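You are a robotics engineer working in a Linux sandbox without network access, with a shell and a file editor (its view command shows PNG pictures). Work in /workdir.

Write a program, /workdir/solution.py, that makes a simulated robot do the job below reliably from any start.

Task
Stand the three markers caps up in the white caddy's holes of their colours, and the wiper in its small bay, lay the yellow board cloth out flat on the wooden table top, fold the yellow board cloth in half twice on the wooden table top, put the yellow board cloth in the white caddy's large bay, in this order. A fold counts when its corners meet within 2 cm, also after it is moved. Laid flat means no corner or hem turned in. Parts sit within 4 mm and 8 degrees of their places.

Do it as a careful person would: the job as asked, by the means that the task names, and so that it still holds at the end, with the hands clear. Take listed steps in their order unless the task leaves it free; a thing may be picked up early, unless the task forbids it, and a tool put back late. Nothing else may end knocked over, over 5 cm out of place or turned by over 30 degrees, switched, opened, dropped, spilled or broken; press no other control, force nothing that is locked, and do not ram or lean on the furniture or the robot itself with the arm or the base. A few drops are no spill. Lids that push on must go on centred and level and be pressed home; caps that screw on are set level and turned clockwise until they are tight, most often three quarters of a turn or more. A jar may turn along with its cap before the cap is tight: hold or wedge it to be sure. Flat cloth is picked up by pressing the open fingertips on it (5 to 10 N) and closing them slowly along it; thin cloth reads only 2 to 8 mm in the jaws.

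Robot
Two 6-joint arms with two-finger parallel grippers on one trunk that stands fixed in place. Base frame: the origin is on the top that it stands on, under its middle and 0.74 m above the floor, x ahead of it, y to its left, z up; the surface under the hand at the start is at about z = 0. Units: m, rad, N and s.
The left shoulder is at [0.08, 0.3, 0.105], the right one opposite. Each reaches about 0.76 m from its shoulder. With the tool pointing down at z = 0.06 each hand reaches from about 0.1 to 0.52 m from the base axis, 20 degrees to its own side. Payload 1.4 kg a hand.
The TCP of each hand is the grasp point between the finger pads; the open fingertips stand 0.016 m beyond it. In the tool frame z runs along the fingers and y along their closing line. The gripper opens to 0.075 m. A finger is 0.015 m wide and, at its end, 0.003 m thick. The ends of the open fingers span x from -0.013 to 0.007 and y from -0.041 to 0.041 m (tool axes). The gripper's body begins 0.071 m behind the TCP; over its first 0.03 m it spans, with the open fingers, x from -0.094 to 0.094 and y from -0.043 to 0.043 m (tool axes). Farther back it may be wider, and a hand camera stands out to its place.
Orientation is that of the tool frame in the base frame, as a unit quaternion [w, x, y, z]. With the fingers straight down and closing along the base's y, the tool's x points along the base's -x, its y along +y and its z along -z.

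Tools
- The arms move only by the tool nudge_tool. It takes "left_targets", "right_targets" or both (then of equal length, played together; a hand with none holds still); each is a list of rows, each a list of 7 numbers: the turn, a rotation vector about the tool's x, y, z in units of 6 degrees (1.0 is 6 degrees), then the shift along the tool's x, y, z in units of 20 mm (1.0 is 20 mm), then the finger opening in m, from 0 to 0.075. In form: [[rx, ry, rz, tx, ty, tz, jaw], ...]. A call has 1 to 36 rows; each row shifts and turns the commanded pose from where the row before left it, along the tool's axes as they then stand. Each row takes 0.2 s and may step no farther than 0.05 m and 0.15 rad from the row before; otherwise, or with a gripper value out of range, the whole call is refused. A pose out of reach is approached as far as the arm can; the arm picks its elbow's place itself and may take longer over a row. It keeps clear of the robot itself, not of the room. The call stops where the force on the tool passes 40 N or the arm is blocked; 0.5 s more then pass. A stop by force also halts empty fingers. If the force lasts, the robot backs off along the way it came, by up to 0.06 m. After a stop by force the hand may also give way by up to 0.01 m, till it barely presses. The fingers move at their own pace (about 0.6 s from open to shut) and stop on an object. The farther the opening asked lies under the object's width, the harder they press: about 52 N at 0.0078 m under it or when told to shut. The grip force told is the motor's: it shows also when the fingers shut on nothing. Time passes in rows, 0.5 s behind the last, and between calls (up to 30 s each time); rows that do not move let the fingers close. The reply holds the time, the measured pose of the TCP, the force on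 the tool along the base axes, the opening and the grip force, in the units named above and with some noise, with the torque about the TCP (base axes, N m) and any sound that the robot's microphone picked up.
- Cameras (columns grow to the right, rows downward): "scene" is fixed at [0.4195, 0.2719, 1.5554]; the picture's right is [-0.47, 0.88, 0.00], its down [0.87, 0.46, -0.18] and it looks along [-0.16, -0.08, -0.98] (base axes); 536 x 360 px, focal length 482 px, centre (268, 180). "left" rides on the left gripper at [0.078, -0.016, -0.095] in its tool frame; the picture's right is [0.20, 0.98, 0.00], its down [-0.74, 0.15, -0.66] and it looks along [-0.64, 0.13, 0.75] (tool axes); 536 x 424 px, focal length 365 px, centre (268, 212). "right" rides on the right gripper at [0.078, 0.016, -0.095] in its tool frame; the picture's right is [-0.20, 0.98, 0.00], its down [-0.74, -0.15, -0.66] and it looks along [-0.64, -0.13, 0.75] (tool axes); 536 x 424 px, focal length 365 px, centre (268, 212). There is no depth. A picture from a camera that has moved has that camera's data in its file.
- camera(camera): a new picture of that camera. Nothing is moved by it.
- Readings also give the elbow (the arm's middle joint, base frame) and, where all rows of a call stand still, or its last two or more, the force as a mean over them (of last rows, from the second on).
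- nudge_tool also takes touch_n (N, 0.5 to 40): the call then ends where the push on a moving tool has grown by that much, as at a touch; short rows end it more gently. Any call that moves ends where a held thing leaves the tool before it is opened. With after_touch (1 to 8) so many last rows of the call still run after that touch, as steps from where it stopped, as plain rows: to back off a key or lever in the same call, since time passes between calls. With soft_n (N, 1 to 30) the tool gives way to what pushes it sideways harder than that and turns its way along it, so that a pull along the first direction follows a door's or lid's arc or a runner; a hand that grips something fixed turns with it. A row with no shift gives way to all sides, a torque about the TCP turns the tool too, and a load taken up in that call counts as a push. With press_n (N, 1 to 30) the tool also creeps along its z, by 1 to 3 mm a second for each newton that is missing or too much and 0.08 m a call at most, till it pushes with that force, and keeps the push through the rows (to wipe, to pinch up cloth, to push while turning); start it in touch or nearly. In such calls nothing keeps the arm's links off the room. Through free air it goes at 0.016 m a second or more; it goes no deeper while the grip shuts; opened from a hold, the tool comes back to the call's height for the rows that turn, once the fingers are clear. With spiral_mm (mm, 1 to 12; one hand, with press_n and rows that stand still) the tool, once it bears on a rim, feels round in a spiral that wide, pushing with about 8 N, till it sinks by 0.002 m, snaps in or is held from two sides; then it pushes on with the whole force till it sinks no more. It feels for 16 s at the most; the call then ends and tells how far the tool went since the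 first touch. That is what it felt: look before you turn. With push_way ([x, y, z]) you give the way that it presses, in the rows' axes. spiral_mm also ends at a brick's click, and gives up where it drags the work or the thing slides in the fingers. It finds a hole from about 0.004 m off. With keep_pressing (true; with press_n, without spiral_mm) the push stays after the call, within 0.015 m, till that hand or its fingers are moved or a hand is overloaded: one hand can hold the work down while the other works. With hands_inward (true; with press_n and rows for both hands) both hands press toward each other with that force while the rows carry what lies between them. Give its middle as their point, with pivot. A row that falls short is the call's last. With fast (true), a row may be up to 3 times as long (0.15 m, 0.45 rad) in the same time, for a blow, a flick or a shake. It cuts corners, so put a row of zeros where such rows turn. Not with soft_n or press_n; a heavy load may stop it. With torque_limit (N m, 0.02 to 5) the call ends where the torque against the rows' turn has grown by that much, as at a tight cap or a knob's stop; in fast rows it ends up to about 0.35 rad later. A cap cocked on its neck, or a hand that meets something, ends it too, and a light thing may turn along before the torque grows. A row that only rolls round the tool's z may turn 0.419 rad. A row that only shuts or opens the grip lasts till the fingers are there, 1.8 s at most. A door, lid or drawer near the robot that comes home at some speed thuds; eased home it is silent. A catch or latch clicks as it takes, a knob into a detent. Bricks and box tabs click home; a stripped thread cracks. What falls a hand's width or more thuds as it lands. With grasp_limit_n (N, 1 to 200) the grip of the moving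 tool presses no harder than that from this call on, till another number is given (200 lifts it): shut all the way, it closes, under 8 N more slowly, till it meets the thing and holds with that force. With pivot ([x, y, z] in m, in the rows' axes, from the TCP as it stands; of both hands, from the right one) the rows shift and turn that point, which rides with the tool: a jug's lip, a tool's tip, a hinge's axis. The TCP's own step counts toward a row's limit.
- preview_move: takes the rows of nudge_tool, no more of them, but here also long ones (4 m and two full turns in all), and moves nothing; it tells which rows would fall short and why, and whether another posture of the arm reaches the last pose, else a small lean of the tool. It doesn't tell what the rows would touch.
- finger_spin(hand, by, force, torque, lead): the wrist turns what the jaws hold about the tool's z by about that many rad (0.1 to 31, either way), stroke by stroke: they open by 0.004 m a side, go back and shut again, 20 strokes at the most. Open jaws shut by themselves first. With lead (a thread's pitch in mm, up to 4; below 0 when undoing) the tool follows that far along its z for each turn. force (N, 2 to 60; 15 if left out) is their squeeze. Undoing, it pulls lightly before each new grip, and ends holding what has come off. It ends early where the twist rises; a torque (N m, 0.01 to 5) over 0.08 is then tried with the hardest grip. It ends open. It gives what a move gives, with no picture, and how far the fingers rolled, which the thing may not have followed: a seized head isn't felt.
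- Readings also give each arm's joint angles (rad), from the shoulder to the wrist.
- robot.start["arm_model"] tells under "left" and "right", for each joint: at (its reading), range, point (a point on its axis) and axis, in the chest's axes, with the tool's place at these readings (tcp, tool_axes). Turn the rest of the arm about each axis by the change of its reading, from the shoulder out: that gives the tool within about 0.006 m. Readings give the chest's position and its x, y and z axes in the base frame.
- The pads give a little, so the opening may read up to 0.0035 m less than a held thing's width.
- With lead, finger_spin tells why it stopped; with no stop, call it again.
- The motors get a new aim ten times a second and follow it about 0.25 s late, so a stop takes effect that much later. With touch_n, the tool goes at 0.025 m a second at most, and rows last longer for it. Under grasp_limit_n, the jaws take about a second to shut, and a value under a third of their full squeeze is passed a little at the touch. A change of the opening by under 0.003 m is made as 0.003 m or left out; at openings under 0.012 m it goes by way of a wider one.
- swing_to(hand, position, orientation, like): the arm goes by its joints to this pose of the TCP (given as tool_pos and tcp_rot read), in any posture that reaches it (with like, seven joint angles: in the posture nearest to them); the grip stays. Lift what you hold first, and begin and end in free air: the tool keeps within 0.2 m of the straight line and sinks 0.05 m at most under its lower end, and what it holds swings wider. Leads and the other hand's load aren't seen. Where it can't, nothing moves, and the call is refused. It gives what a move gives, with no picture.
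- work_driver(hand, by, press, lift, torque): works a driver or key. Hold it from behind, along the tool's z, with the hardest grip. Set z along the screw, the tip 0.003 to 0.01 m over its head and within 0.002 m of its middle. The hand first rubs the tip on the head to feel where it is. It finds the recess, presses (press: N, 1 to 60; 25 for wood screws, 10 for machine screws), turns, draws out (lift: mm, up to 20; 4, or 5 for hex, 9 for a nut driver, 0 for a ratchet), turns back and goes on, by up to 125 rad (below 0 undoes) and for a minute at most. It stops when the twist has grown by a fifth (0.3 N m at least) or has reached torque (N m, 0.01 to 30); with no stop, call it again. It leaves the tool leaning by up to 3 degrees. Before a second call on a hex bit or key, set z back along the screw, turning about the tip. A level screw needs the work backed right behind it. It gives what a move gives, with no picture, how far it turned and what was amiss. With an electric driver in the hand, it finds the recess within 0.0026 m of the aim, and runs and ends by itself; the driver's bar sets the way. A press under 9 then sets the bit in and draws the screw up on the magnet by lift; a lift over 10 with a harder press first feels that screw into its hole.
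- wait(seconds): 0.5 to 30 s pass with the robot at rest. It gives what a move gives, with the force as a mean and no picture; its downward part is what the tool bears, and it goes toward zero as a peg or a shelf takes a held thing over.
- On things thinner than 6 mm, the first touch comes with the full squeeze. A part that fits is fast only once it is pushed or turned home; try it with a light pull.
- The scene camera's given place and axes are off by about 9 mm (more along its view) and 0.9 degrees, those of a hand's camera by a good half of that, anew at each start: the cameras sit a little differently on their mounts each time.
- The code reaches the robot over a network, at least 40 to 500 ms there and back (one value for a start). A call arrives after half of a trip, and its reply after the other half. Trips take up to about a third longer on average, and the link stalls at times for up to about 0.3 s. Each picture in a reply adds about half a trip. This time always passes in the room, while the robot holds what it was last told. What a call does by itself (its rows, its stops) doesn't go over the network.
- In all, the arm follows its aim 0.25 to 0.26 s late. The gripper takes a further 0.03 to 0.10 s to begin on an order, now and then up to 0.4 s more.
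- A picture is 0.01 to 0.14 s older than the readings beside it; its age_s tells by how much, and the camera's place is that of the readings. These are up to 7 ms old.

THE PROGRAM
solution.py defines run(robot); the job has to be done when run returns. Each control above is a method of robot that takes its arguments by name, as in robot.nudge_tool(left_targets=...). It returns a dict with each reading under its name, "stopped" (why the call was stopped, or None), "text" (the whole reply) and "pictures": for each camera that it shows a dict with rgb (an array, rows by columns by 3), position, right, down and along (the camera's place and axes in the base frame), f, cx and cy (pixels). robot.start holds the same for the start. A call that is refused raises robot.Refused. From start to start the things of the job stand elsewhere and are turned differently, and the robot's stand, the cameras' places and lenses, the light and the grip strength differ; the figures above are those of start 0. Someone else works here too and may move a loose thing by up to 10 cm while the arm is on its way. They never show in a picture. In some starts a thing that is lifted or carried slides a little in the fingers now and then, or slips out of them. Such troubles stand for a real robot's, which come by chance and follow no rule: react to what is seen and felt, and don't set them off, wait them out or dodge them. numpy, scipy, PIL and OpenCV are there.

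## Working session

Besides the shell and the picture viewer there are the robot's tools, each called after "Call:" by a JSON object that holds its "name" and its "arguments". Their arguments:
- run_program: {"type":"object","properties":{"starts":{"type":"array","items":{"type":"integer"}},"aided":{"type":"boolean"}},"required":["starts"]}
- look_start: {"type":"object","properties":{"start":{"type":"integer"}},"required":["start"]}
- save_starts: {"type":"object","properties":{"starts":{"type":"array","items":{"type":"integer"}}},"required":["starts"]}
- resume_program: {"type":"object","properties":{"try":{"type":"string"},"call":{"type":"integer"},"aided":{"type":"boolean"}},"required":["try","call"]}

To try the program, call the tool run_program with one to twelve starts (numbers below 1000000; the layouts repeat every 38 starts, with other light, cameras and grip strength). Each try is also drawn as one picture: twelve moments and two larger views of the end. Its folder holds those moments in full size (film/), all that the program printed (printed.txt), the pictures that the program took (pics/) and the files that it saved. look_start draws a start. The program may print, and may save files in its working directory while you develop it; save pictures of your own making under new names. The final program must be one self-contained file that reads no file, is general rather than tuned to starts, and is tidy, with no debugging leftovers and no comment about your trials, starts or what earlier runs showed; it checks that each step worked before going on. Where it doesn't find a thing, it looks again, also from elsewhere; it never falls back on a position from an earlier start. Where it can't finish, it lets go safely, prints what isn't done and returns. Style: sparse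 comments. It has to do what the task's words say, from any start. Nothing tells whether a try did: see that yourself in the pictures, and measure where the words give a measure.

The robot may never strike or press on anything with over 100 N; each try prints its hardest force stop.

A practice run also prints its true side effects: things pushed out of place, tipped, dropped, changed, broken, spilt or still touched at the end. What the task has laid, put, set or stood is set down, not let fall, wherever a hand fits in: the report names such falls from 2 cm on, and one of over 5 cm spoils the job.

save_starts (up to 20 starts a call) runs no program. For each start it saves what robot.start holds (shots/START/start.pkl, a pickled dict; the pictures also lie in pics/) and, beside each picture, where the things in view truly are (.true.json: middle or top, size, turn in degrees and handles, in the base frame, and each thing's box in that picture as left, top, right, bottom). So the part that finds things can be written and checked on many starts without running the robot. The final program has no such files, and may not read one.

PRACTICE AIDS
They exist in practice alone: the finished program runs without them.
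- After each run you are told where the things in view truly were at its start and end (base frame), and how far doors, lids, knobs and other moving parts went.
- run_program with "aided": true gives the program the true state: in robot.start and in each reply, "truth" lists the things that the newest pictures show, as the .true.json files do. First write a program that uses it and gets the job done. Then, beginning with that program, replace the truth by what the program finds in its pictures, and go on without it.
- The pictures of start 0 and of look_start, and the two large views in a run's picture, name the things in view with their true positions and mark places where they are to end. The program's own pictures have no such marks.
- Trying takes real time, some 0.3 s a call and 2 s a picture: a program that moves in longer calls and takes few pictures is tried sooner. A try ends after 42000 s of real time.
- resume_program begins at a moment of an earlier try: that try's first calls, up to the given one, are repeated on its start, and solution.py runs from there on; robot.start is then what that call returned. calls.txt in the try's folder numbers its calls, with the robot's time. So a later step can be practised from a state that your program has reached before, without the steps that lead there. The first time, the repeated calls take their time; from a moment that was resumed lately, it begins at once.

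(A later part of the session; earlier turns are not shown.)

```bash
cd /workdir && sed -n 1420,1870p solution.py
```

```text
    return outline.points.mean(0) if outline.share > 0.06 else None


class Quad:
    """Corners: near left, near right, far right, far left. Side k runs from corner k to the next one."""

    def __init__(self, outline, indices):
        ends, self.share = [outline.corner(index, range(4, 25)) for index in indices], outline.share
        self.corners = np.array([end.apex if end.is_square and distance(end.apex, end.tip) < 0.015 else end.tip for end in ends])
        self.blunts = np.array([distance(outline.corner(index, range(12, 36)).apex, outline.points[index]) for index in indices])
        sides = np.roll(self.corners, -1, 0) - self.corners
        self.lengths = np.linalg.norm(sides, axis=1)
        self.along = sides / (self.lengths[:, None] + 1e-9)
        self.inward = np.cross(UP, self.along)
        self.skews = np.abs(np.arcsin((self.along * np.roll(self.along, 1, 0)).sum(1).clip(-1, 1)))
        depths = np.abs(((outline.points[:, None] - self.corners) * self.inward).sum(2))
        self.dents = np.array([depths[depths.argmin(1) == k, k].max(initial=0) for k in range(4)])

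    def on_side(self, k, inset):
        """The point of side k that is this far from its first corner or, below zero, from its second one."""
        return self.corners[(k + (inset < 0)) % 4] + self.along[k] * inset

    def measures(self, depth, width, slack, dent):
        """Whether it is a rectangle of this size."""
        return (np.abs(self.lengths - [width, depth, width, depth]).max() < slack and self.dents.max() < dent
                and self.skews.max() < rad(10))


FINGER_END = np.array([0.003, 0, TIP])
UPRIGHT = STILL = np.zeros(3)
WRIST_TURN = rad(102)
SHOVEL_DEPTH = 0.024
BACKED = frame([0, 0, -0.03], np.eye(3))


def tips_of(arm):
    return apply(arm.pose, FINGER_END)


def tilt_of(arm):
    """The turn that takes an upright hand to this one the shortest way."""
    fingers = arm.pose[:3, 2]
    return unit(np.cross(-UP, fingers)) * np.arccos(np.clip(-fingers[2], -1, 1))


def yaw_of(arm):
    return bearing(-rot(-tilt_of(arm)) @ arm.pose[:3, 0])


def toward(way, angle):
    """The tilt that swings the fingertips this way."""
    return np.cross(way, UP) * angle


def with_tips_at(point, axes):
    return frame(point - axes @ FINGER_END, axes)


def blade(point, way, jaw):
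    """The pose that has the lower fingertip at the point, lying nearly flat and pointing this way."""
    axes = rot(toward(way, rad(68))) @ pointing(UP, bearing(way) + np.pi / 2)[:3, :3]
    return with_tips_at(point + axes[:, 1] * np.sign(axes[2, 1]) * jaw / 2, axes)


def downward(poses):
    """The way down in the axes of hands that are posed alike."""
    return unit(sum(-pose[2, :3] for pose in poses)).tolist()


def holds_cloth(arm):
    return arm.jaw == 0 and arm.width > 0.00015 and arm.squeeze > 4


def hanging_tip(view, line):
    """Where the lowest point of the hanging cloth is seen, as far off as this upright line, and how wide the cloth looks
    just above it; or None. Cloth seen at a glancing angle is as pale as wood, so only what is above the horizon counts."""
    camera = view.camera
    way, rays = at_height(line - camera.position, 0), camera.rays(np.dstack(np.indices(view.clear.shape)[::-1]))
    points = camera.position + rays * (way @ way / np.maximum(rays @ way, 1e-6))[..., None]
    aside = (points - line) @ np.cross(UP, unit(way))
    zone = (view.clear > 0.5) & (np.abs(aside) < 0.13) & (points[..., 2] > camera.position[2] - 0.004)
    labels, count = ndimage.label(zone & (view.likeness("yellowish") > 0.5))
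    cloth = (labels > 0) & (np.bincount(labels[view.likeness("yellow") > 0.5], minlength=count + 1)[labels] >= 30)
    if not cloth.any():
        return None
    points, aside = points[cloth], aside[cloth]
    lowest = points[:, 2].argmin()
    band = (np.abs(points[:, 2] - points[lowest, 2] - 0.018) < 0.002) & (np.abs(aside - aside[lowest]) < 0.04)
    return points[lowest], np.ptp(aside[band]) if band.any() else 0.0


def edge_on(sights):
    """The yaw along which a flap looks narrowest, from ways that it was seen along and its widths."""
    yaws = rad(np.arange(0, 180, 5))
    shapes = np.abs(np.sin(yaws[:, None] - [bearing(way) for _, way, _ in sights])) + 0.15
    return yaws[np.argmax(shapes @ [width for *_, width in sights] / np.linalg.norm(shapes, axis=1))]


class Grasp:
    """Where to take the cloth: across a point of its outline, closing along the way inward. One fingertip comes down
    on the table, a gap before the outline, the other one so deep on the cloth. With no yaw given it may close askew."""

    def __init__(self, point, inward, depth=0.016, gap=0.009, tilt=rad(2.8), yaw=None, lean=0.0):
        self.point, self.inward, self.yaw, self.lean = point, inward, yaw, lean
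        self.depth, self.gap, self.tilt = depth, gap, tilt

    @property
    def jaw(self):
        return self.depth + self.gap

    def poses(self, arm):
        out, is_free = unit(self.point - arm.base), self.yaw is None
        wanted = bearing(out) if is_free else self.yaw
        options = (product((0, 15, -15, 30, -30, 45, -45), (0, 5, -5, 10, -10, 15, 20, 25, -15, -20), (0, 180)) if is_free
                   else product((0, 10, -10, 20, -20), range(0, 25, 4), [0]))
        for turn, lean, flip in rad(sorted(options, key=lambda option: np.abs(option) @ [1.5, 1.2, 0.1])):
            inward = rot(turn * UP) @ self.inward
            yaw = wanted + wrap(bearing(inward) + np.pi / 2 - wanted, np.pi) + flip
            axes = rot(toward(inward, self.tilt)) @ pointing(UP, yaw, self.lean + lean)[:3, :3]
            yield with_tips_at(self.point - inward * self.gap + axes[:, 1] * np.sign(axes[:, 1] @ inward) * self.jaw / 2, axes)


def first_in_reach(arm, poses, margin):
    """The first of these grasps that the hand can hover over, press down in and lift."""
    for pose in poses:
        joints = arm.solve(pose @ BACKED, margin=margin)
        if joints is not None and all(arm.solve(shifted(pose, z * UP), joints, margin) is not None for z in (-0.003, 0.014)):
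            return pose
    raise Setback(f"the {arm.side} hand cannot reach the cloth")


class Hands:
    """Looks at, pinches and carries cloth."""

    def __init__(self, bench):
        self.bench, self.body = bench, bench.body
        self.left, self.right = bench.left, bench.right

    def postures(self, arm, rows):
        """Joint readings for rows of fingertip position, yaw and tilt, leaning outward by as little more as it takes."""
        route, lean = [arm.joints], 0.0
        for row in rows:
            out, axes = unit(at_height(row, 0) - arm.base), rot(row[4:]) @ pointing(UP, row[3])[:3, :3]
            for lean in np.arange(max(lean - rad(7.5), 0), rad(116), rad(2.5)):
                joints = arm.solve(with_tips_at(row[:3], rot(toward(out, lean)) @ axes), route[-1], 0.06)
                if joints is not None and joints @ ELBOW > 0.42:
                    break
            else:
                raise Setback(f"the {arm.side} hand cannot reach {np.round(row[:3], 2)}")
            route.append(joints)
        return route

    def carry(self, routes, speed=0.15):
        """Moves the fingertips in straight lines through each arm's list of (point, yaw, tilt)."""
        stops = {arm: np.array([np.hstack(stop) for stop in [(tips_of(arm), yaw_of(arm), tilt_of(arm))] + route])
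                 for arm, route in routes.items()}
        counts = np.max([np.linalg.norm(np.diff(rows[:, :3], axis=0), axis=1) for rows in stops.values()], 0) // 0.03 + 1
        joints = {}
        for arm, rows in stops.items():
            out = np.array([bearing(row[:3] - arm.base) for row in rows])
            rows[:, 3] = out + wrap(rows[:, 3] - out)
            rows[1:, 3] = np.clip(rows[:, 3], out - WRIST_TURN, out + WRIST_TURN)[1:]
            joints[arm] = self.postures(arm, np.concatenate([np.linspace(a, b, int(count) + 1)[1:]
                                                             for a, b, count in zip(rows, rows[1:], counts)]))
        holding, done = [arm for arm in routes if holds_cloth(arm)], 0
        for _ in range(3):
            stopped = self.body.follow({arm: route[min(done + 1, len(route) - 1):] for arm, route in joints.items()}, speed)
            if not all(map(holds_cloth, holding)):
                raise Setback("the cloth slipped out")
            if not stopped:
                return
            done = int(np.argmin(sum(np.linalg.norm(np.subtract(route, arm.joints), axis=1) for arm, route in joints.items())))
        raise Setback(stopped)

    def shift(self, arms, step):
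        self.carry({arm: [(tips_of(arm) + step, yaw_of(arm), tilt_of(arm))] for arm in arms})

    def let_go(self, arms, jaw=0.04, aside=STILL):
        """Opens the jaws and lifts the hands. Moving aside meanwhile gives a hem room to spring flat."""
        self.body.grip({arm: 0.013 if aside.any() else jaw for arm in arms})
        for arm in arms:
            arm.jaw = jaw
        if aside.any():
            self.shift(arms, aside)
        self.shift(arms, 0.05 * UP + aside)

    def touch(self, places, z):
        """Lays the shut fingertips on each arm's point. They come in an arc, going the given way, to push over what stands up."""
        for arm in places:
            arm.jaw = 0.004
        for arc in ([(0.03, 0.04)], [(0.024, 0.026), (0.012, 0.012), (0, 0), (0, -0.001)]):
            self.carry({arm: [(at_height(point - way * back, z + height), yaw_of(arm), tilt_of(arm)) for back, height in arc]
                        for arm, (point, way) in places.items()}, 0.1)

    def pat(self, places, z):
        self.touch(places, z - 0.004)
        self.shift(places, 0.035 * UP)

    def stroke(self, routes):
        """Slides the fingertips through each arm's steps, pressing lightly, and lifts them."""
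        counts = np.max([np.linalg.norm(route, axis=1) for route in routes.values()], 0) // 0.011 + 1
        paths = {arm: np.cumsum([STILL] * 3 + [step / count for step, count in zip(route, counts) for _ in range(int(count))], 0)
                 for arm, route in routes.items()}
        self.body.play({arm: [shifted(arm.read_pose, step) for step in path] for arm, path in paths.items()},
                       press_n=2, push_way=downward(arm.pose for arm in routes))
        self.lift(routes)

    def pin(self, arm, point):
        """Holds the cloth down under the open fingertips."""
        arm.jaw = 0.05
        self.body.travel({arm: arm.within_reach(pointing(point + 0.06 * UP, bearing(point - arm.base)), margin=0.1)})
        self.carry({arm: [(at_height(point, 0.003), yaw_of(arm), tilt_of(arm))]}, 0.08)
        self.body.grip({arm: arm.jaw}, 4, press_n=2, push_way=downward([arm.pose]))

    def lift(self, arms):
        self.body.play({arm: [shifted(arm.read_pose, height * UP) for height in (0.015, 0.03, 0.05)] for arm in arms})

    def sight(self, arm, corner, way, out, z):
        """Where a corner that points this way and outward truly is, as far as the hand's camera shows it."""
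        outline = Outline([self.look(arm)], z)
        hem, tip = outline.edge(corner - 0.024 * out, -way, 0.045), outline.tip(way + out)
        if hem is not None:
            corner = corner + way * ((hem - corner) @ way)
        if tip is not None and distance(tip.tip, corner) < 0.025:
            corner = corner + out * ((tip.tip - corner) @ out + 0.002)
        return corner

    def scoop(self, grasps, tries=4):
        """Takes the cloth; a hand that has closed on nothing tries again, a little deeper."""
        missed = grasps
        for _ in range(tries):
            poses = self.hover(missed)
            self.pinch(missed, poses)
            missed = {arm: grasp for arm, grasp in grasps.items() if not holds_cloth(arm)}
            if not missed:
                return
            for grasp in missed.values():
                grasp.depth += 0.002
        raise Setback("the fingers closed on nothing")

    def pluck(self, arm, point):
        """Pinches up the top layer of the cloth at this point."""
        for turn, half in ((90, 0.018), (90, 0.022), (110, 0.022), (70, 0.026)):
            grasp = Grasp(point, heading(bearing(point - arm.base) + rad(turn)), half, half, 0.0)
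            pose, arm.jaw = first_in_reach(arm, grasp.poses(arm), 0.04), grasp.jaw
            self.body.travel({arm: pose @ BACKED})
            self.pinch({arm: grasp}, {arm: pose})
            if holds_cloth(arm):
                return
        raise Setback("the fingers closed on nothing")

    def hover(self, grasps):
        """Brings the open hands over their grasps and looks where the outline is. Returns the poses to press in."""
        for arm, grasp in grasps.items():
            arm.jaw = grasp.jaw
        self.body.travel({arm: first_in_reach(arm, grasp.poses(arm), 0.04) @ BACKED for arm, grasp in grasps.items()})
        poses = {}
        for arm, grasp in grasps.items():
            grasp.point = Outline([self.look(arm)]).edge(grasp.point, grasp.inward)
            if grasp.point is None:
                raise Setback("the cloth has moved")
            axes = arm.pose[:3, :3]
            poses[arm] = first_in_reach(arm, sorted(grasp.poses(arm), key=lambda pose: distance(pose[:3, :3], axes)), 0.0)
        return poses

    def pinch(self, grasps, poses):
        """Presses the open fingertips down, closes them and lifts them a little."""
        body = self.body
        body.glide({arm: [shifted(pose, 0.01 * UP), shifted(pose, -0.003 * UP)] for arm, pose in poses.items()}, 0.07)
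        press = dict(press_n=6, push_way=downward(poses.values()))
        body.grip({arm: arm.jaw for arm in poses}, 2, **press)
        for arm, grasp in grasps.items():
            grasp.point = at_height(tips_of(arm), 0) + grasp.inward * ((grasp.point - tips_of(arm)) @ grasp.inward)
        for rows in (1, 2, 2, 2):
            if not body.grip({arm: 0.0 for arm in poses}, rows, **press):
                break
        # Pressing leaves the aim far under the table top; a call of its own brings it back.
        lift = ((0.012, 0), (0.024, 0.002), (0.034, 0.007))
        body.play({arm: [shifted(arm.read_pose, height * UP + slack * grasp.inward) for height, slack in lift] for arm, grasp in grasps.items()})

    def shovel(self, arm, quad, plies, inset, onward, pinning=None):
        """Takes folded cloth by its left side without dragging a layer: one finger slides in under the near fold, at the
        corner, and swings round along that side. Then a pinning hand leaves, and this one turns upright, going so far
        onward. Returns its grasp."""
        body, across, inward, arm.jaw = self.body, quad.inward[0], quad.inward[3], 0.024 + 0.006 * plies
        body.travel({arm: arm.within_reach(pointing(quad.on_side(3, -0.03) + 0.05 * UP, bearing(inward) + np.pi / 2))})
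        outline = Outline([self.look(arm)], 0.002 + 0.001 * plies)
        side, fold = outline.edge(quad.on_side(3, -0.03), inward), outline.edge(quad.on_side(0, 0.025), across)
        if side is None or fold is None:
            raise Setback("the cloth has moved")
        corner = fold + inward * ((side - fold) @ inward)
        held = side + quad.along[3] * (inset - (side - quad.corners[3]) @ quad.along[3])
        for way in (rot(slant * UP) @ inward for slant in rad([45, 38, 31, 24])):
            start, under = (blade(corner + 0.0075 * np.cross(way, UP) + way * reach, way, arm.jaw) for reach in (-0.013, 0.035))
            if all(arm.solve(pose, margin=0.05) is not None for pose in (start, shifted(start, 0.03 * UP), under)):
                break
        for slant in rad([0, 4, 8, 12, 16]):
            end = blade(held + SHOVEL_DEPTH * inward, rot(slant * UP) @ inward, arm.jaw)
            if arm.solve(end) is not None:
                break
        try:
            body.go(arm, shifted(start, 0.03 * UP))
            body.go(arm, shifted(start, 0.002 * UP), speed=0.05)
            press = dict(press_n=2, push_way=downward([start]))
            body.grip({arm: arm.jaw}, 2, **press)
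            body.go(arm, under, end, speed=0.026, **press)
            body.play({arm: [shifted(arm.read_pose, -0.0012 * k * UP) for k in range(1, 5)]}, [0.75, 0.5, 0.25, 0])
            body.grip({arm: 0.0})
            if not holds_cloth(arm) or arm.width < 0.001 + 0.0004 * plies:
                body.grip({arm: 0.02})
                body.go(arm, shifted(arm.pose, -0.045 * inward), speed=0.08)
                raise Setback("the finger did not get under the cloth")
            return Grasp(held + quad.along[3] * ((tips_of(arm) - held) @ quad.along[3]), inward, (tips_of(arm) - held) @ inward)
        finally:
            if pinning:
                self.lift([pinning])
                self.shift([pinning], 0.09 * inward + 0.03 * UP)
            self.carry({arm: [(at_height(tips_of(arm) + share * onward * inward, z), yaw_of(arm), tilt)
                              for share, z, tilt in ((0.2, 0.035, 0.7 * tilt_of(arm)), (1, 0.042, UPRIGHT))]}, 0.13)

    def catch(self, arm, top):
        """Takes the lowest corner of the cloth that hangs from this point, with the jaws along its faces."""
        tip, out, sights, jammed = top - 0.35 * UP, bearing(top - arm.base), {}, np.inf
        arm.jaw = JAW_OPEN
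        for count, turn in enumerate(rad([-25, 10, 45, 10] * 4)):
            self.body.travel({arm: arm.within_reach(pointing(tip - 0.125 * heading(out + turn) + 0.025 * UP, out + turn, rad(75)))})
            view = self.look(arm)
            eye, seen, miss = view.camera.position, hanging_tip(view, tip), np.inf
            if seen is None or seen[0][2] < eye[2]:
                tip = tip + 0.07 * UP if seen is None else seen[0] - 0.04 * UP
            else:
                sights[turn] = (eye, unit(seen[0] - eye), seen[1])
                tip, miss = crossing([sight[:2] for sight in sights.values()]) if len(sights) > 1 else (seen[0], np.inf)
            tip = np.clip(tip, top - [0.08, 0.08, 0.42], top + [0.08, 0.08, -0.2])
            if len(sights) == 3 and miss < 0.006 + 0.0006 * count:
                jammed, sights = self.close_on(arm, tip, edge_on(sights.values()), jammed), {}
                if holds_cloth(arm):
                    return
        raise Setback("the hanging corner was not caught")

    def close_on(self, arm, tip, best, jammed):
        """Shuts the jaws on the hanging tip, along a yaw near the best one, which it returns. The hand comes from below,
        so that it pushes nothing aside, and lets go unless it holds the tip flat."""
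        options = product(bearing(tip - arm.base) + rad(np.arange(-55, 61, 5)), rad([116, 110, 104, 98, 90]))
        for yaw, lean in sorted(options, key=lambda way: abs(wrap(way[0] - best, np.pi)) - 2 * way[1] + (abs(way[0] - jammed) < 0.6)):
            axes = pointing(UP, yaw, lean)[:3, :3]
            grasp = frame(tip - axes @ [0.003, 0, 0], axes)
            back = shifted(grasp, -0.1 * heading(yaw) - 0.015 * UP)
            postures = (arm.solve(pose, margin=0.06) for pose in (grasp, back))
            if apply(back, HAND_POINTS)[:, 2].min() > 0.065 and all(
                    joints is not None and self.body.gap(self.left.joints, joints) > ARM_GAP for joints in postures):
                self.body.travel({arm: back})
                self.body.go(arm, grasp, speed=0.08)
                self.body.play({arm: [arm.read_pose] * 4}, [0.75, 0.5, 0.25, 0])
                if not holds_cloth(arm) or arm.width > 0.0045:
                    self.body.grip({arm: JAW_OPEN})
                    self.body.go(arm, back)
                return yaw
        raise Setback("the hanging corner is out of reach")

    def look(self, arm=None):
        view = self.bench.look(arm)
        for other in (self.left, self.right):
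            if other is not arm:
                view.hide(other.skeleton(other.joints), 0.055)
        return view

    def viewpoint(self, arm, point):
        """Joint readings that have the point in the upper half of the picture, clear of the fingers."""
        out, near = bearing(point - arm.base), 0.215 - distance(point[:2], arm.base[:2])
        yaw = out - np.sign(arm.base[1]) * rad(75) * (near > 0)
        for lean in rad(np.arange(0, 60, 3)):
            pose = pointing(0.125 * UP, yaw, lean)
            eye = pose @ arm.mount
            ray = eye[:3, :3] @ [0, -0.28, 1]
            pose = shifted(pose, at_height(point - eye[:3, 3] + ray * eye[2, 3] / ray[2], 0) + max(near, 0) * heading(out))
            joints = arm.solve(self.body.over_posts(pose), margin=0.04)
            if joints is not None:
                return joints
        raise Setback(f"the {arm.side} hand cannot look at {np.round(point, 2)}")

    def peer(self, arm, point, inward):
        """A slanting view of the point, from outside and close by, right between the open fingers."""
        ray, out, wanted = unit(FINGER_END - arm.mount[:3, 3]), unit(at_height(point, 0) - arm.base), unit(inward - 1.7 * UP)
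        options = [(rot(toward(out, lean)) @ pointing(UP, bearing(inward) + turn, pitch)[:3, :3], lean)
                   for turn, lean, pitch in rad(list(product(range(-72, 73, 8), range(0, 49, 8), range(-24, 25, 6))))]
        for axes, _ in sorted(options, key=lambda option: distance(option[0] @ ray, wanted) + 0.15 * option[1])[:250]:
            way, lowest = axes @ ray, ((HAND_POINTS - FINGER_END) @ axes[2]).min()
            joints = arm.solve(with_tips_at(point + way * (0.043 - point[2] - lowest) / way[2], axes), margin=0.06)
            if joints is not None:
                arm.jaw = JAW_OPEN
                self.body.travel({arm: joints})
                return self.look(arm)
        raise Setback(f"the {arm.side} hand cannot look at {np.round(point, 2)}")

    def look_at(self, points):
        """A view of each arm's point."""
        postures = {arm: self.viewpoint(arm, point) for arm, point in points.items()}
        if len(points) > 1 and self.body.gap(postures[self.left], postures[self.right]) < ARM_GAP:
            return [view for arm in points for view in self.look_at({arm: points[arm]})]
        for arm in points:
            arm.jaw = JAW_OPEN
        self.body.travel(postures)
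        return [self.look(arm) for arm in points]

    def look_around(self, points, divide=0.08):
        """Views of all the points, each by the arm on its side of the divide."""
        queues = {self.left: [p for p in points if p[1] > divide], self.right: [p for p in points if p[1] <= divide]}
        views = []
        while any(queues.values()):
            views += self.look_at({arm: queue.pop(0) for arm, queue in queues.items() if queue})
        return views

    def measure(self, points, z=0.002, divide=0.08):
        """The cloth's whole outline. The looks begin at these points."""
        views, visited = self.look_around(points, divide), list(points)
        if not views or Outline(views).share < 0.07:
            self.look()
            self.bench.views = self.bench.views[:1]
            visited.append(self.bench.search("cloth", cloth_middle, ["yellow"]))
            views += self.look_around(visited[-1:], divide)
        for _ in range(5):
            outline = Outline(views, z)
            blind = outline.points[outline.ranges > 0.4]
            novelty = np.linalg.norm(blind[:, None] - visited, axis=2).min(1)
            if len(blind) < 12 or novelty.max() < 0.05:
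                break
            visited.append(blind[np.argsort(novelty)[len(blind) * 3 // 4]])
            views += self.look_around(visited[-1:], divide)
        outline = Outline(views, z)
        if outline.share < 0.07:
            raise Setback("the cloth has moved")
        return outline

    def find_tip(self, arm, way, near):
        """The corner of the cloth that reaches farthest this way."""
        views = []
        for _ in range(5):
            views += self.look_at({arm: near})
            outline = Outline(views)
            corner = outline.tip(way)
            if corner is not None and distance(corner.tip, near) < 0.05:
                return corner
            near = outline.points[np.argmax(outline.points @ way)] if outline.found else near - 0.08 * way
        raise Setback("no corner was found")


AHEAD, LEFT = heading(0), heading(np.pi / 2)
HEM_INSET, HEM_LEAN = 0.045, rad(17)
CORNERS_APART, PASSES = 0.015, 150
```

```bash
cd /workdir && sed -n 1865,2172p solution.py
```

```text
AHEAD, LEFT = heading(0), heading(np.pi / 2)
HEM_INSET, HEM_LEAN = 0.045, rad(17)
CORNERS_APART, PASSES = 0.015, 150


def square_at(middle, depth=CLOTH_SIDE, width=CLOTH_SIDE):
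    return [middle + AHEAD * x * depth / 2 + LEFT * y * width / 2 for x, y in ((-1, 1), (-1, -1), (1, -1), (1, 1))]


class Cloth:
    """Spreads, folds and stows the cloth."""

    def __init__(self, bench):
        self.bench, self.body, self.hands = bench, bench.body, Hands(bench)
        self.left, self.right = bench.left, bench.right
        self.spot, self.table_edge, self.looks, self.shares = None, None, [], []
        self.folds, self.is_smooth, self.smoothings, self.slides, self.setbacks = 0, False, 0, 0, 0
        self.sides = cycle(rad([0, -50, 40]))

    def find_spot(self):
        """Picks the free place, before both arms and at the table's far edge, where the cloth is to lie."""
        views = self.hands.look_at({self.left: np.array([0.42, 0.2, 0]), self.right: np.array([0.3, -0.06, 0])})
        bare, ranges = top_view(views, ["wood", "yellow"], 0.0)
        blocked = cv2.morphologyEx(np.uint8((bare < 0.5) & (ranges < 2)), cv2.MORPH_OPEN, np.ones((5, 5), np.uint8)) > 0
        beyond = np.where(blocked & (TABLE.x > 0.35), TABLE.x, 0.5).min(1)
        self.table_edge = float(np.median(beyond[np.abs(TABLE.y[:, 0] - 0.15) < 0.1]))
        x = self.table_edge - 0.017 - CLOTH_SIDE / 2
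        clutter = TABLE.y[blocked & (np.abs(TABLE.x - x) < CLOTH_SIDE / 2) & (TABLE.y < 0.02)]
        self.spot = np.array([x, max(0.1, clutter.max(initial=-1) + 0.012 + CLOTH_SIDE / 2), 0])

    def lay(self, span, turning, aside=0.0, draw=0.025):
        """Lets the cloth hang from both hands and draws it over the table's edge onto its spot; from higher up, it comes nearer."""
        hands, left, right, (x, y, _) = self.hands, self.left, self.right, self.spot + aside * LEFT
        start, line = (tips_of(left) + tips_of(right)) / 2, bearing(tips_of(left) - tips_of(right))
        yaws = {arm: yaw_of(arm) + (np.pi / 2 - line) * (arm in turning) for arm in (left, right)}
        out, near = self.table_edge + 0.055, x - CLOTH_SIDE / 2 + 0.018
        span = max(span, 0.175)
        lean = HEM_LEAN + 3.5 * max(0.205 - span, 0)

        def abreast(*middles):
            return {arm: [(middle + sign * LEFT * span / 2, yaws[arm], toward(-sign * LEFT, lean)) for middle in middles]
                    for arm, sign in ((left, 1), (right, -1))}

        halfway = heading((line + np.pi / 2) / 2) * span / 2
        lifts = {arm: [(at_height(start + sign * halfway, 0.16), yaw_of(arm), toward(-sign * unit(halfway), lean))]
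                 for arm, sign in ((left, 1), (right, -1))}
        hands.carry({arm: lifts[arm] + route for arm, route in abreast((0.42, y, 0.34)).items()}, 0.2)
        if max(left.width, right.width) < 0.00115:
            raise Setback("the cloth is held too weakly to hang beyond the table")
        hands.carry(abreast((out, y, 0.34)), 0.2)
        hands.carry(abreast((out, y, 0.17), (near + max(0.055 - draw, 0), y, draw), (near, y, 0.012)), 0.2)
        hands.let_go([left, right], 0.034, -0.008 * AHEAD)

    def hindrance(self, points):
        """How far each point is from where the left hand can easily take cloth: in reach, off the caddy's walls and the markers."""
        reach, local = np.linalg.norm(points - self.left.base, axis=1), apply(inverse(self.bench.caddy), points)[:, :2]
        room = np.maximum(BAY_HALF - np.abs(local - LARGE_BAY[:2]).max(1), (np.abs(local) - CADDY_HALF).max(1))
        flaws = [0.17 - reach, reach - 0.42, points[:, 0] - self.table_edge + 0.03, 5 * (0.045 - room)]
        flaws += [0.17 - np.linalg.norm(points[:, :2] - post[:2], axis=1) for post in self.body.posts]
        return np.maximum(flaws, 0).sum(0)

    def take_hold(self, outline, quad):
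        """Takes loose cloth by its outline, on another side each time, and folded cloth by its top layer."""
        if self.folds or distance(outline.points.mean(0), self.bay()) < 0.12:
            depths = cv2.distanceTransform(outline.mask, cv2.DIST_L2, 3) * TABLE.step
            points = np.stack([TABLE.x, TABLE.y, 0 * TABLE.x], 2)[depths > 0.7 * min(depths.max(), 0.04)]
            offsets = np.linalg.norm(points - quad.on_side(1, 0.047) - 0.03 * quad.inward[1], axis=1)
            self.hands.pluck(self.left, at_height(points[np.argmin(offsets + 2 * self.hindrance(points))], 0.008))
        else:
            points = outline.points
            best = int(np.argmax(points @ heading(next(self.sides))))
            steps = np.abs(wrap(np.arange(len(points)) - best - 40 * (outline.share > 0.45), len(points)))
            index = int(np.argmin(steps * TABLE.step + 10 * self.hindrance(points)))
            self.hands.scoop({self.left: Grasp(points[index], outline.inward(index), 0.028, tilt=rad(3.5))})

    def unfurl(self, outline, quad):
        """Hung from any point, the cloth ends in a corner; hung from both of them, in a corner next to that one."""
        hands, left, right, (x, y, _) = self.hands, self.left, self.right, self.spot
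        self.body.park(right)
        try:
            self.take_hold(outline, quad)
        finally:
            self.folds, self.shares = 0, []
        top = self.spot + [0.025, 0, 0.6]
        hands.carry({left: [(at_height(tips_of(left), 0.25), yaw_of(left), UPRIGHT), (top, bearing(top - left.base), UPRIGHT)]}, 0.22)
        hands.catch(right, tips_of(left))
        reach, out = heading(rad(80)) * min(distance(tips_of(left), tips_of(right)) - 0.03, 0.3) / 2, self.table_edge + 0.07
        for middles in ([(x + 0.1, y + 0.07, 0.34), (out, y + 0.06, 0.32)], [(out, y + 0.06, 0.16), (x - 0.11, y + 0.08, 0.03)]):
            hands.carry({left: [(middle + reach, 0.0, UPRIGHT) for middle in middles],
                         right: [(middle - reach, rad(80), toward(heading(1.2), rad(25))) for middle in middles]}, 0.2)
        hands.let_go([left])
        third = hands.find_tip(left, np.cross(unit(reach), UP), np.array([x + 0.08, y + 0.04, 0]))
        hem = max(third.edges, key=lambda edge: edge @ (tips_of(right) - third.tip))
        hands.scoop({left: Grasp(third.tip + 0.04 * hem, unit(third.inward - hem * (third.inward @ hem)))})
        self.lay(min(distance(tips_of(left), tips_of(right)) + 0.01, CLOTH_SIDE - 0.07), [left], 0.015, 0.09)

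    def hem_grasps(self, quad, side):
        """Both hands on the near or the far hem, away from its corners so that these stay flat."""
        return {arm: Grasp(quad.on_side(side, sign * HEM_INSET), quad.inward[side], yaw=bearing(sign * quad.along[side]), lean=HEM_LEAN)
                for arm, sign in ((self.left, 1 - side), (self.right, side - 1))}

    def spread(self, outline, quad):
        """Lays the cloth anew from its better hem or, if it is bunched or that doesn't help, from scratch."""
        flaws = {side: abs(quad.lengths[side] - CLOTH_SIDE) + quad.dents[side] + 0.01 * (side == 0) for side in (0, 2)}
        sides = [side for side in sorted(flaws, key=flaws.get) if flaws[side] < 0.08
                 and all(0.168 < grasp.point[0] < self.table_edge - 0.012 for grasp in self.hem_grasps(quad, side).values())]
        needed, self.is_smooth = min(self.shares[-1] + 0.03, 0.9) if self.shares else 0.52, False
        if sides and not self.folds and quad.share > needed and self.setbacks < 3 and len(self.shares) < 6:
            side = sides[self.setbacks % len(sides)]
            self.hands.scoop(self.hem_grasps(quad, side))
            span = max(distance(tips_of(self.left), tips_of(self.right)), min(quad.lengths[side], CLOTH_SIDE) - 2 * HEM_INSET)
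            self.lay(span, [self.left, self.right])
            self.shares.append(quad.share)
        else:
            self.unfurl(outline, quad)

    def stretch(self, corners, way, z, pulls=None):
        """Pats down the corners of a hem, pulls it along if asked, and strokes it out to them. Each arm has a corner and the way out to it."""
        self.hands.pat({arm: (corner - 0.011 * (out + way), unit(out + way)) for arm, (corner, out) in corners.items()}, z)
        self.hands.touch({arm: (corner - 0.06 * out - 0.014 * way, way) for arm, (corner, out) in corners.items()}, z)
        self.hands.stroke({arm: [pulls[arm] if pulls else STILL, 0.058 * out] for arm, (_, out) in corners.items()})

    def smooth(self, quad):
        """Pulls the open cloth square onto its spot and smooths its near hem."""
        grasps, skew = self.hem_grasps(quad, 0), bearing(quad.inward[0] - quad.inward[2])
        self.is_smooth, self.smoothings = True, self.smoothings + 1
        self.left.jaw = self.right.jaw = 0.004
        self.body.travel({arm: first_in_reach(arm, grasp.poses(arm), 0.04) @ BACKED for arm, grasp in grasps.items()})
        points = np.array([grasp.point for grasp in grasps.values()])
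        pulls = self.spot + (points - quad.corners.mean(0)) @ rot(skew * UP) - points
        pulls[:, 0] = np.maximum(pulls[:, 0] - max(pulls[:, 0].max(), 0), np.minimum(0.178 - points[:, 0], 0))
        pulls[:, 1] = np.clip(pulls[:, 1].mean(), -0.015, 0.015)
        self.stretch({self.left: (quad.corners[0], -quad.along[0]), self.right: (quad.corners[1], quad.along[0])},
                     -quad.inward[0], 0.002, dict(zip(grasps, pulls)))

    def fold_over(self, quad, side, grasps, z, peak, overhang):
        """Lays this side on the opposite one. The hem comes to lie beyond the fingertips, which stop short by that.
        Returns the way that it went and, for each arm, the corner and the way out to it."""
        hands, way, along = self.hands, unit(quad.inward[side] - quad.inward[side - 2]), -quad.along[side - 2]
        insets = {arm: (grasp.point - quad.corners[side + (arm is self.right)]) @ quad.along[side] for arm, grasp in grasps.items()}
        outs = {arm: -along * np.sign(inset) for arm, inset in insets.items()}
        corners = {arm: quad.corners[side - 1 - (arm is self.right)] for arm in grasps}
        yaws = {arm: yaw_of(arm) for arm in grasps}

        def swing(*places):
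            ends = {arm: corners[arm] + along * insets[arm] - way * overhang[0] - outs[arm] * overhang[1] for arm in grasps}
            hands.carry({arm: [(grasp.point + (ends[arm] - grasp.point) * share + min(height, peak) * UP, yaws[arm], toward(-outs[arm], grasp.lean))
                               for share, height in places] for arm, grasp in grasps.items()}, 0.13)

        swing((0.26, 0.072), (0.5, 0.1), (0.72, 0.078))
        for places in ([(0.95, 0.033), (1.0, 0.011)], [(1.0, 0.011)]):
            corners = {arm: hands.sight(arm, corners[arm], way, outs[arm], z) for arm in grasps}
            swing(*places)
        hands.let_go(list(grasps), aside=0.012 * way)
        return {arm: (corners[arm], outs[arm]) for arm in grasps}, way

    def fold_once(self, quad):
        """Lays the near half on the far half. A missed grasp rucks the hem, which then has to be smoothed anew."""
        grasps, self.is_smooth = self.hem_grasps(quad, 0), False
        self.hands.scoop(grasps, tries=1)
        corners, way = self.fold_over(quad, 0, grasps, 0.002, 0.08, (0.015, 0))
        self.folds, self.smoothings, self.looks = 1, 0, list(quad.corners[2:] - 0.08 * AHEAD)
        self.stretch(corners, way, 0.004)

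    def fold_again(self, strip):
        """Lays the left half on the right half."""
        self.hands.pin(self.right, strip.corners.mean(0) - 0.01 * LEFT)
        grasp = self.hands.shovel(self.left, strip, 2, 0.065, 0.03, self.right)
        self.body.park(self.right)
        self.fold_over(strip, 3, {self.left: grasp}, 0.004, 0.045, (grasp.depth - 0.005, 0.003))
        self.folds, self.slides, self.is_smooth, self.looks = 2, 0, False, [strip.corners[2] - 0.07 * AHEAD + 0.04 * LEFT]

    def flatten(self, packet):
        """Pats down the open corner of the folded cloth."""
        self.is_smooth, self.looks, self.left.jaw = True, [packet.corners[2] - 0.07 * AHEAD + 0.04 * LEFT], 0.004
        self.body.park(self.right)
        self.body.travel({self.left: self.left.within_reach(pointing(packet.corners.mean(0) + 0.07 * UP, 0.0))})
        self.hands.pat({self.left: (packet.corners[2] + 0.011 * (packet.inward[1] + packet.inward[2]), -unit(packet.inward[1] + packet.inward[2]))}, 0.008)

    def stow(self, packet):
        """Draws the folded cloth by its spine over the rim and into the bay."""
        hands, arm = self.hands, self.left
        self.body.park(self.right)
        self.bench.caddy_in(self.bench.look_over(arm, apply(self.bench.caddy, LARGE_BAY), back=0.13))
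        bay, across = self.bay() - 0.011 * AHEAD, self.bench.caddy[:3, 1]
        hands.shovel(arm, packet, 4, packet.lengths[3] / 2, -0.04)
        way = across * np.sign(across[1])
        yaw = yaw_of(arm) + wrap(bearing(way) - bearing(-packet.inward[3]))
        hands.carry({arm: [(bay + way * s + z * UP, yaw, UPRIGHT) for s, z in ((-0.25, 0.04), (-0.13, 0.06), (-0.03, 0.06))]})
        hands.carry({arm: [(bay + way * s + z * UP, yaw, UPRIGHT) for s, z in ((0.016, 0.04), (0.034, 0.018))]}, 0.08)
        hands.let_go([arm], 0.03)
        self.looks = [bay]

    def slide(self, middle):
        """Draws the folded cloth to the middle of the bay under one fingertip, which shifts no layer."""
        arm, step = self.left, self.bay() + 0.007 * (LEFT - AHEAD) - middle
        self.slides, self.looks, arm.jaw = self.slides + 1, [self.bay()], 0.004
        self.body.travel({arm: arm.within_reach(pointing(middle + 0.075 * UP, bearing(middle - arm.base)), margin=0.1)})
        self.hands.touch({arm: (middle, STILL)}, 0.012)
        self.hands.stroke({arm: [step + 0.006 * unit(step)]})

    def bay(self):
        return at_height(apply(self.bench.caddy, LARGE_BAY), 0)

    def room_in_bay(self, points):
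        return BAY_HALF - np.abs(apply(inverse(self.bench.caddy), points) - LARGE_BAY)[..., :2].max()

    def corners_meet(self, arm, quad, corner, turns=(0,)):
        """Whether close looks, from these sides, show the layers' corners together."""
        point, inward = at_height(quad.corners[corner], 0.006), unit(quad.inward[corner] + quad.inward[corner - 1])
        return all(corner_spread(self.hands.peer(arm, point, rot(rad(turn) * UP) @ inward), point, inward, 0.0035 * self.folds) < CORNERS_APART
                   for turn in turns)

    def set_down(self):
        """Draws whatever is still held onto the table, by one hand, and takes the hands off it."""
        other, arm = sorted((self.right, self.left), key=lambda arm: (holds_cloth(arm), arm.jaw == 0))
        x, y, z = tips_of(arm)
        if arm.jaw == 0 and z > (0.03 if y < 0.45 else 0.07):
            over, end = (min(x, self.spot[0]), self.spot[1], z), self.spot + [-0.11, 0, 0.04]
            with suppress(Setback):
                self.body.grip({other: 0.03})
                self.body.park(other)
            try:
                self.hands.carry({arm: [(point, yaw_of(arm), UPRIGHT) for point in (over, end)]})
            except Setback:
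                with suppress(Setback):
                    self.body.travel({arm: arm.within_reach(pointing(end + TIP * UP, bearing(end - arm.base)))}, 0.15)
        with suppress(Setback):
            self.hands.let_go([arm, other])

    def put_away(self):
        self.find_spot()
        for _ in range(PASSES):
            try:
                if self.advance():
                    return
                self.setbacks = 0
            except Setback:
                self.setbacks += 1
                self.set_down()
        raise Failed("the cloth could not be folded and put away")

    def advance(self):
        """Measures the cloth and takes the step that its shape calls for. A bad fold is undone. True once the job is done."""
        looks, self.looks = self.looks, square_at(self.spot - 0.03 * AHEAD, 0.23, 0.26)
        outline = self.hands.measure(looks, (0.002, 0.004, 0.008)[self.folds], -0.1 if self.folds else 0.08)
        quad, middle, folds = outline.quad(AHEAD), outline.points.mean(0), self.folds * (self.setbacks < 3)
        is_stowed = folds == 2 and outline.share > 0.18 and self.room_in_bay(outline.points) > -0.008
        is_in_sight = is_stowed and (self.room_in_bay(quad.corners[2]) > 0.012 or self.slides >= 2)
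        if is_in_sight and self.corners_meet(self.left, quad, 2, (-12, 12)):
            return True
        if folds == 2 and not is_in_sight and self.room_in_bay(middle) > 0.045 and self.slides < 3:
            self.slide(middle)
        elif folds == 2 and middle[1] < 0.23 and self.is_packet(quad):
            self.stow(quad)
        elif folds == 2 and middle[1] < 0.23 and not self.is_smooth and quad.measures(CLOTH_SIDE / 2, CLOTH_SIDE / 2, 0.03, 0.03):
            self.flatten(quad)
        elif folds and self.is_strip(quad):
            self.fold_again(quad)
        elif self.is_smooth and self.is_flat(quad) and self.is_handy(quad):
            self.fold_once(quad)
        elif not self.is_smooth and self.is_open(quad) and self.is_handy(quad):
            self.smooth(quad)
        else:
            self.spread(outline, quad)
        return False

    def is_packet(self, quad):
        return quad.measures(CLOTH_SIDE / 2, CLOTH_SIDE / 2, 0.025, 0.022) and self.corners_meet(self.right, quad, 2)

    def is_strip(self, quad):
        """A hem that is shorter than the fold is rucked or has a corner turned in."""
        return (quad.measures(CLOTH_SIDE / 2, CLOTH_SIDE, 0.018, 0.022) and quad.lengths[2] > quad.lengths[0] - 0.011
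                and self.corners_meet(self.left, quad, 3) and self.corners_meet(self.right, quad, 2))

    def is_open(self, quad):
        return quad.measures(CLOTH_SIDE, CLOTH_SIDE, 0.045, 0.03) and quad.share > 0.92

    def is_flat(self, quad):
        """The demands ease a little once the cloth has been smoothed several times in vain."""
        ease = min(1 + 0.08 * max(self.smoothings - 3, 0), 1.5)
        return (quad.measures(CLOTH_SIDE - 0.003, CLOTH_SIDE - 0.003, 0.012 * ease, 0.011 * ease) and quad.share > 0.92
                and quad.blunts.max() < 0.0105 * ease and quad.skews.max() < rad(3.5) * ease)

    def is_handy(self, quad):
        xs = quad.corners[:, 0]
        return np.abs(quad.corners - square_at(self.spot)).max() < 0.065 and xs.min() > 0.166 and xs.max() < self.table_edge + 0.012


def run(robot):
    bench = Bench(robot)
    parts, cloth = Parts(bench), Cloth(bench)
    steps = {"standing the markers in their holes": lambda: [parts.stand_marker(colour) for colour in bench.hole_colours[::-1]],
             "putting the wiper in its bay": parts.stow_wiper,
             "spreading, folding and stowing the cloth": cloth.put_away}
    try:
        bench.survey()
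        for name in list(steps):
            steps[name]()
            del steps[name]
    except (Failed, robot.Refused) as error:
        print(f"Stopped: {error}. Not done: {'; '.join(steps)}.")
        with suppress(Failed, robot.Refused):
            (parts.put_back if len(steps) > 1 else cloth.set_down)()
    with suppress(Failed, robot.Refused):
        bench.body.park(bench.left, bench.right)
```

```bash
cd /workdir && cat dev/ed.py && grep -n "body.reply\|\.reply" dev/*.py | head -20; awk 'length>140 {print FILENAME": "FNR": "length}' dev/src/*.py; cat dev/build.sh
```

```text
def path(p): return '/workdir/dev/' + (p if p.endswith('.py') else 'src/' + p + '.py')
def sub(p,a,b):
    p=path(p); s=open(p).read(); assert s.count(a)==1,(p,a,s.count(a)); open(p,'w').write(s.replace(a,b))
def between(p,a,b,new):
    p=path(p); s=open(p).read(); assert s.count(a)==1,(p,a,s.count(a)); i=s.index(a); j=s.index(b,i) if b else len(s); open(p,'w').write(s[:i]+new+s[j:])
dev/dbg.py:24:    VIEWS.append(dict(n=v.n, picture=dict(v.picture, rgb=Packed(v.picture['rgb'])), side=arm and arm.side, reply={k: x for k, x in self.body.reply.items() if k != 'pictures'}, camera=v.camera.pose, mount=arm and arm.mount, offsets=arm and arm.offsets, truth=self.body.truth, fits=v.fits, cast=self.casts['scene' if arm is None else arm.side]))
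dev/exp_c13.py:9:    bench.look(L); log(body.reply['text'][:600])
dev/exp_grasp.py:9:        p=b.picture(arm.side); log[tag]=dict(pic=p,r=b.reply,pose=arm.pose,q=arm.joints); print(tag,arm.position.round(4),arm.width,arm.force,b.reply['stopped'],b.reply['clock'])
dev/exp_grasp.py:20:    print(b.go(L,pointing(g-UP*0.015,yaw,a),speed=0.03,touch_n=6)); shot('touch'); print(b.reply['text'][-300:])
dev/exp_parts.py:10:    print('done', COUNT, bench.body.reply['clock'])
dev/exp_s1.py:19:    return (len(LAYS) >= 5 or self.body.reply['clock'] > 560) and quad.measures(CLOTH_SIDE, CLOTH_SIDE, 0.035, 0.025)
dev/exp_s1.py:23:    if self.body.reply['clock'] > 760: raise Failed('time')
dev/exp_s2.py:16:    if self.body.reply['clock'] < 520:
dev/exp_s2.py:22:    if self.body.reply['clock'] > 760: raise Failed('time')
dev/exp_s3.py:30:    t = self.reply['clock']; r = _play(self, paths, openings, **o)
dev/exp_s3.py:31:    if 'press_n' in o and self.reply['clock'] - t > 3.5: log('SLOWTEXT', self.reply['text'][:330].replace('\n', ' / '))
dev/exp_s3.py:68:    if self.body.reply['clock'] > CAP: raise Failed('time')
dev/exp_s4.py:57:    if self.body.reply['clock'] > CAP and last not in ('fold_once', 'fold_again', 'stow') or self.body.reply['clock'] > CAP + 150: raise Failed('time')
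dev/exp_tmp.py:2:    cloth, args = resume(robot, RUN, CALL); CLOTH.append(cloth); cloth.fold_once(*args); global CAP; CAP = cloth.body.reply['clock']
dev/exp_w.py:8:    print('done', COUNT, bench.body.reply['clock'])
dev/exp_w1.py:11:            body.grip({arm: 0.0}, 2, press_n=5, spiral_mm=4, push_way=(-arm.pose[2, :3]).tolist()); log(body.reply['text'][:400])
dev/lib.py:252:        self.reply = robot.start
dev/lib.py:258:            self.reply = reply
dev/mock.py:15:    def wait(s,**k): return s.reply()
dev/mock.py:26:        s.clock+=.7; return s.reply()
dev/src/f_bench.py: 40: 144
dev/src/g_parts.py: 101: 150
dev/src/h_outline.py: 41: 147
dev/src/i_hands.py: 253: 145
dev/src/j_cloth.py: 120: 143
dev/src/j_cloth.py: 149: 148
dev/src/j_cloth.py: 180: 155
dev/src/j_cloth.py: 213: 143
#!/bin/bash
cd /workdir
cat dev/src/*.py > dev/lib.py
if [ -n "$1" ]; then cat dev/lib.py "${@/#/dev/}" > solution.py; else cp dev/lib.py solution.py; fi
python3 -m py_compile solution.py
```

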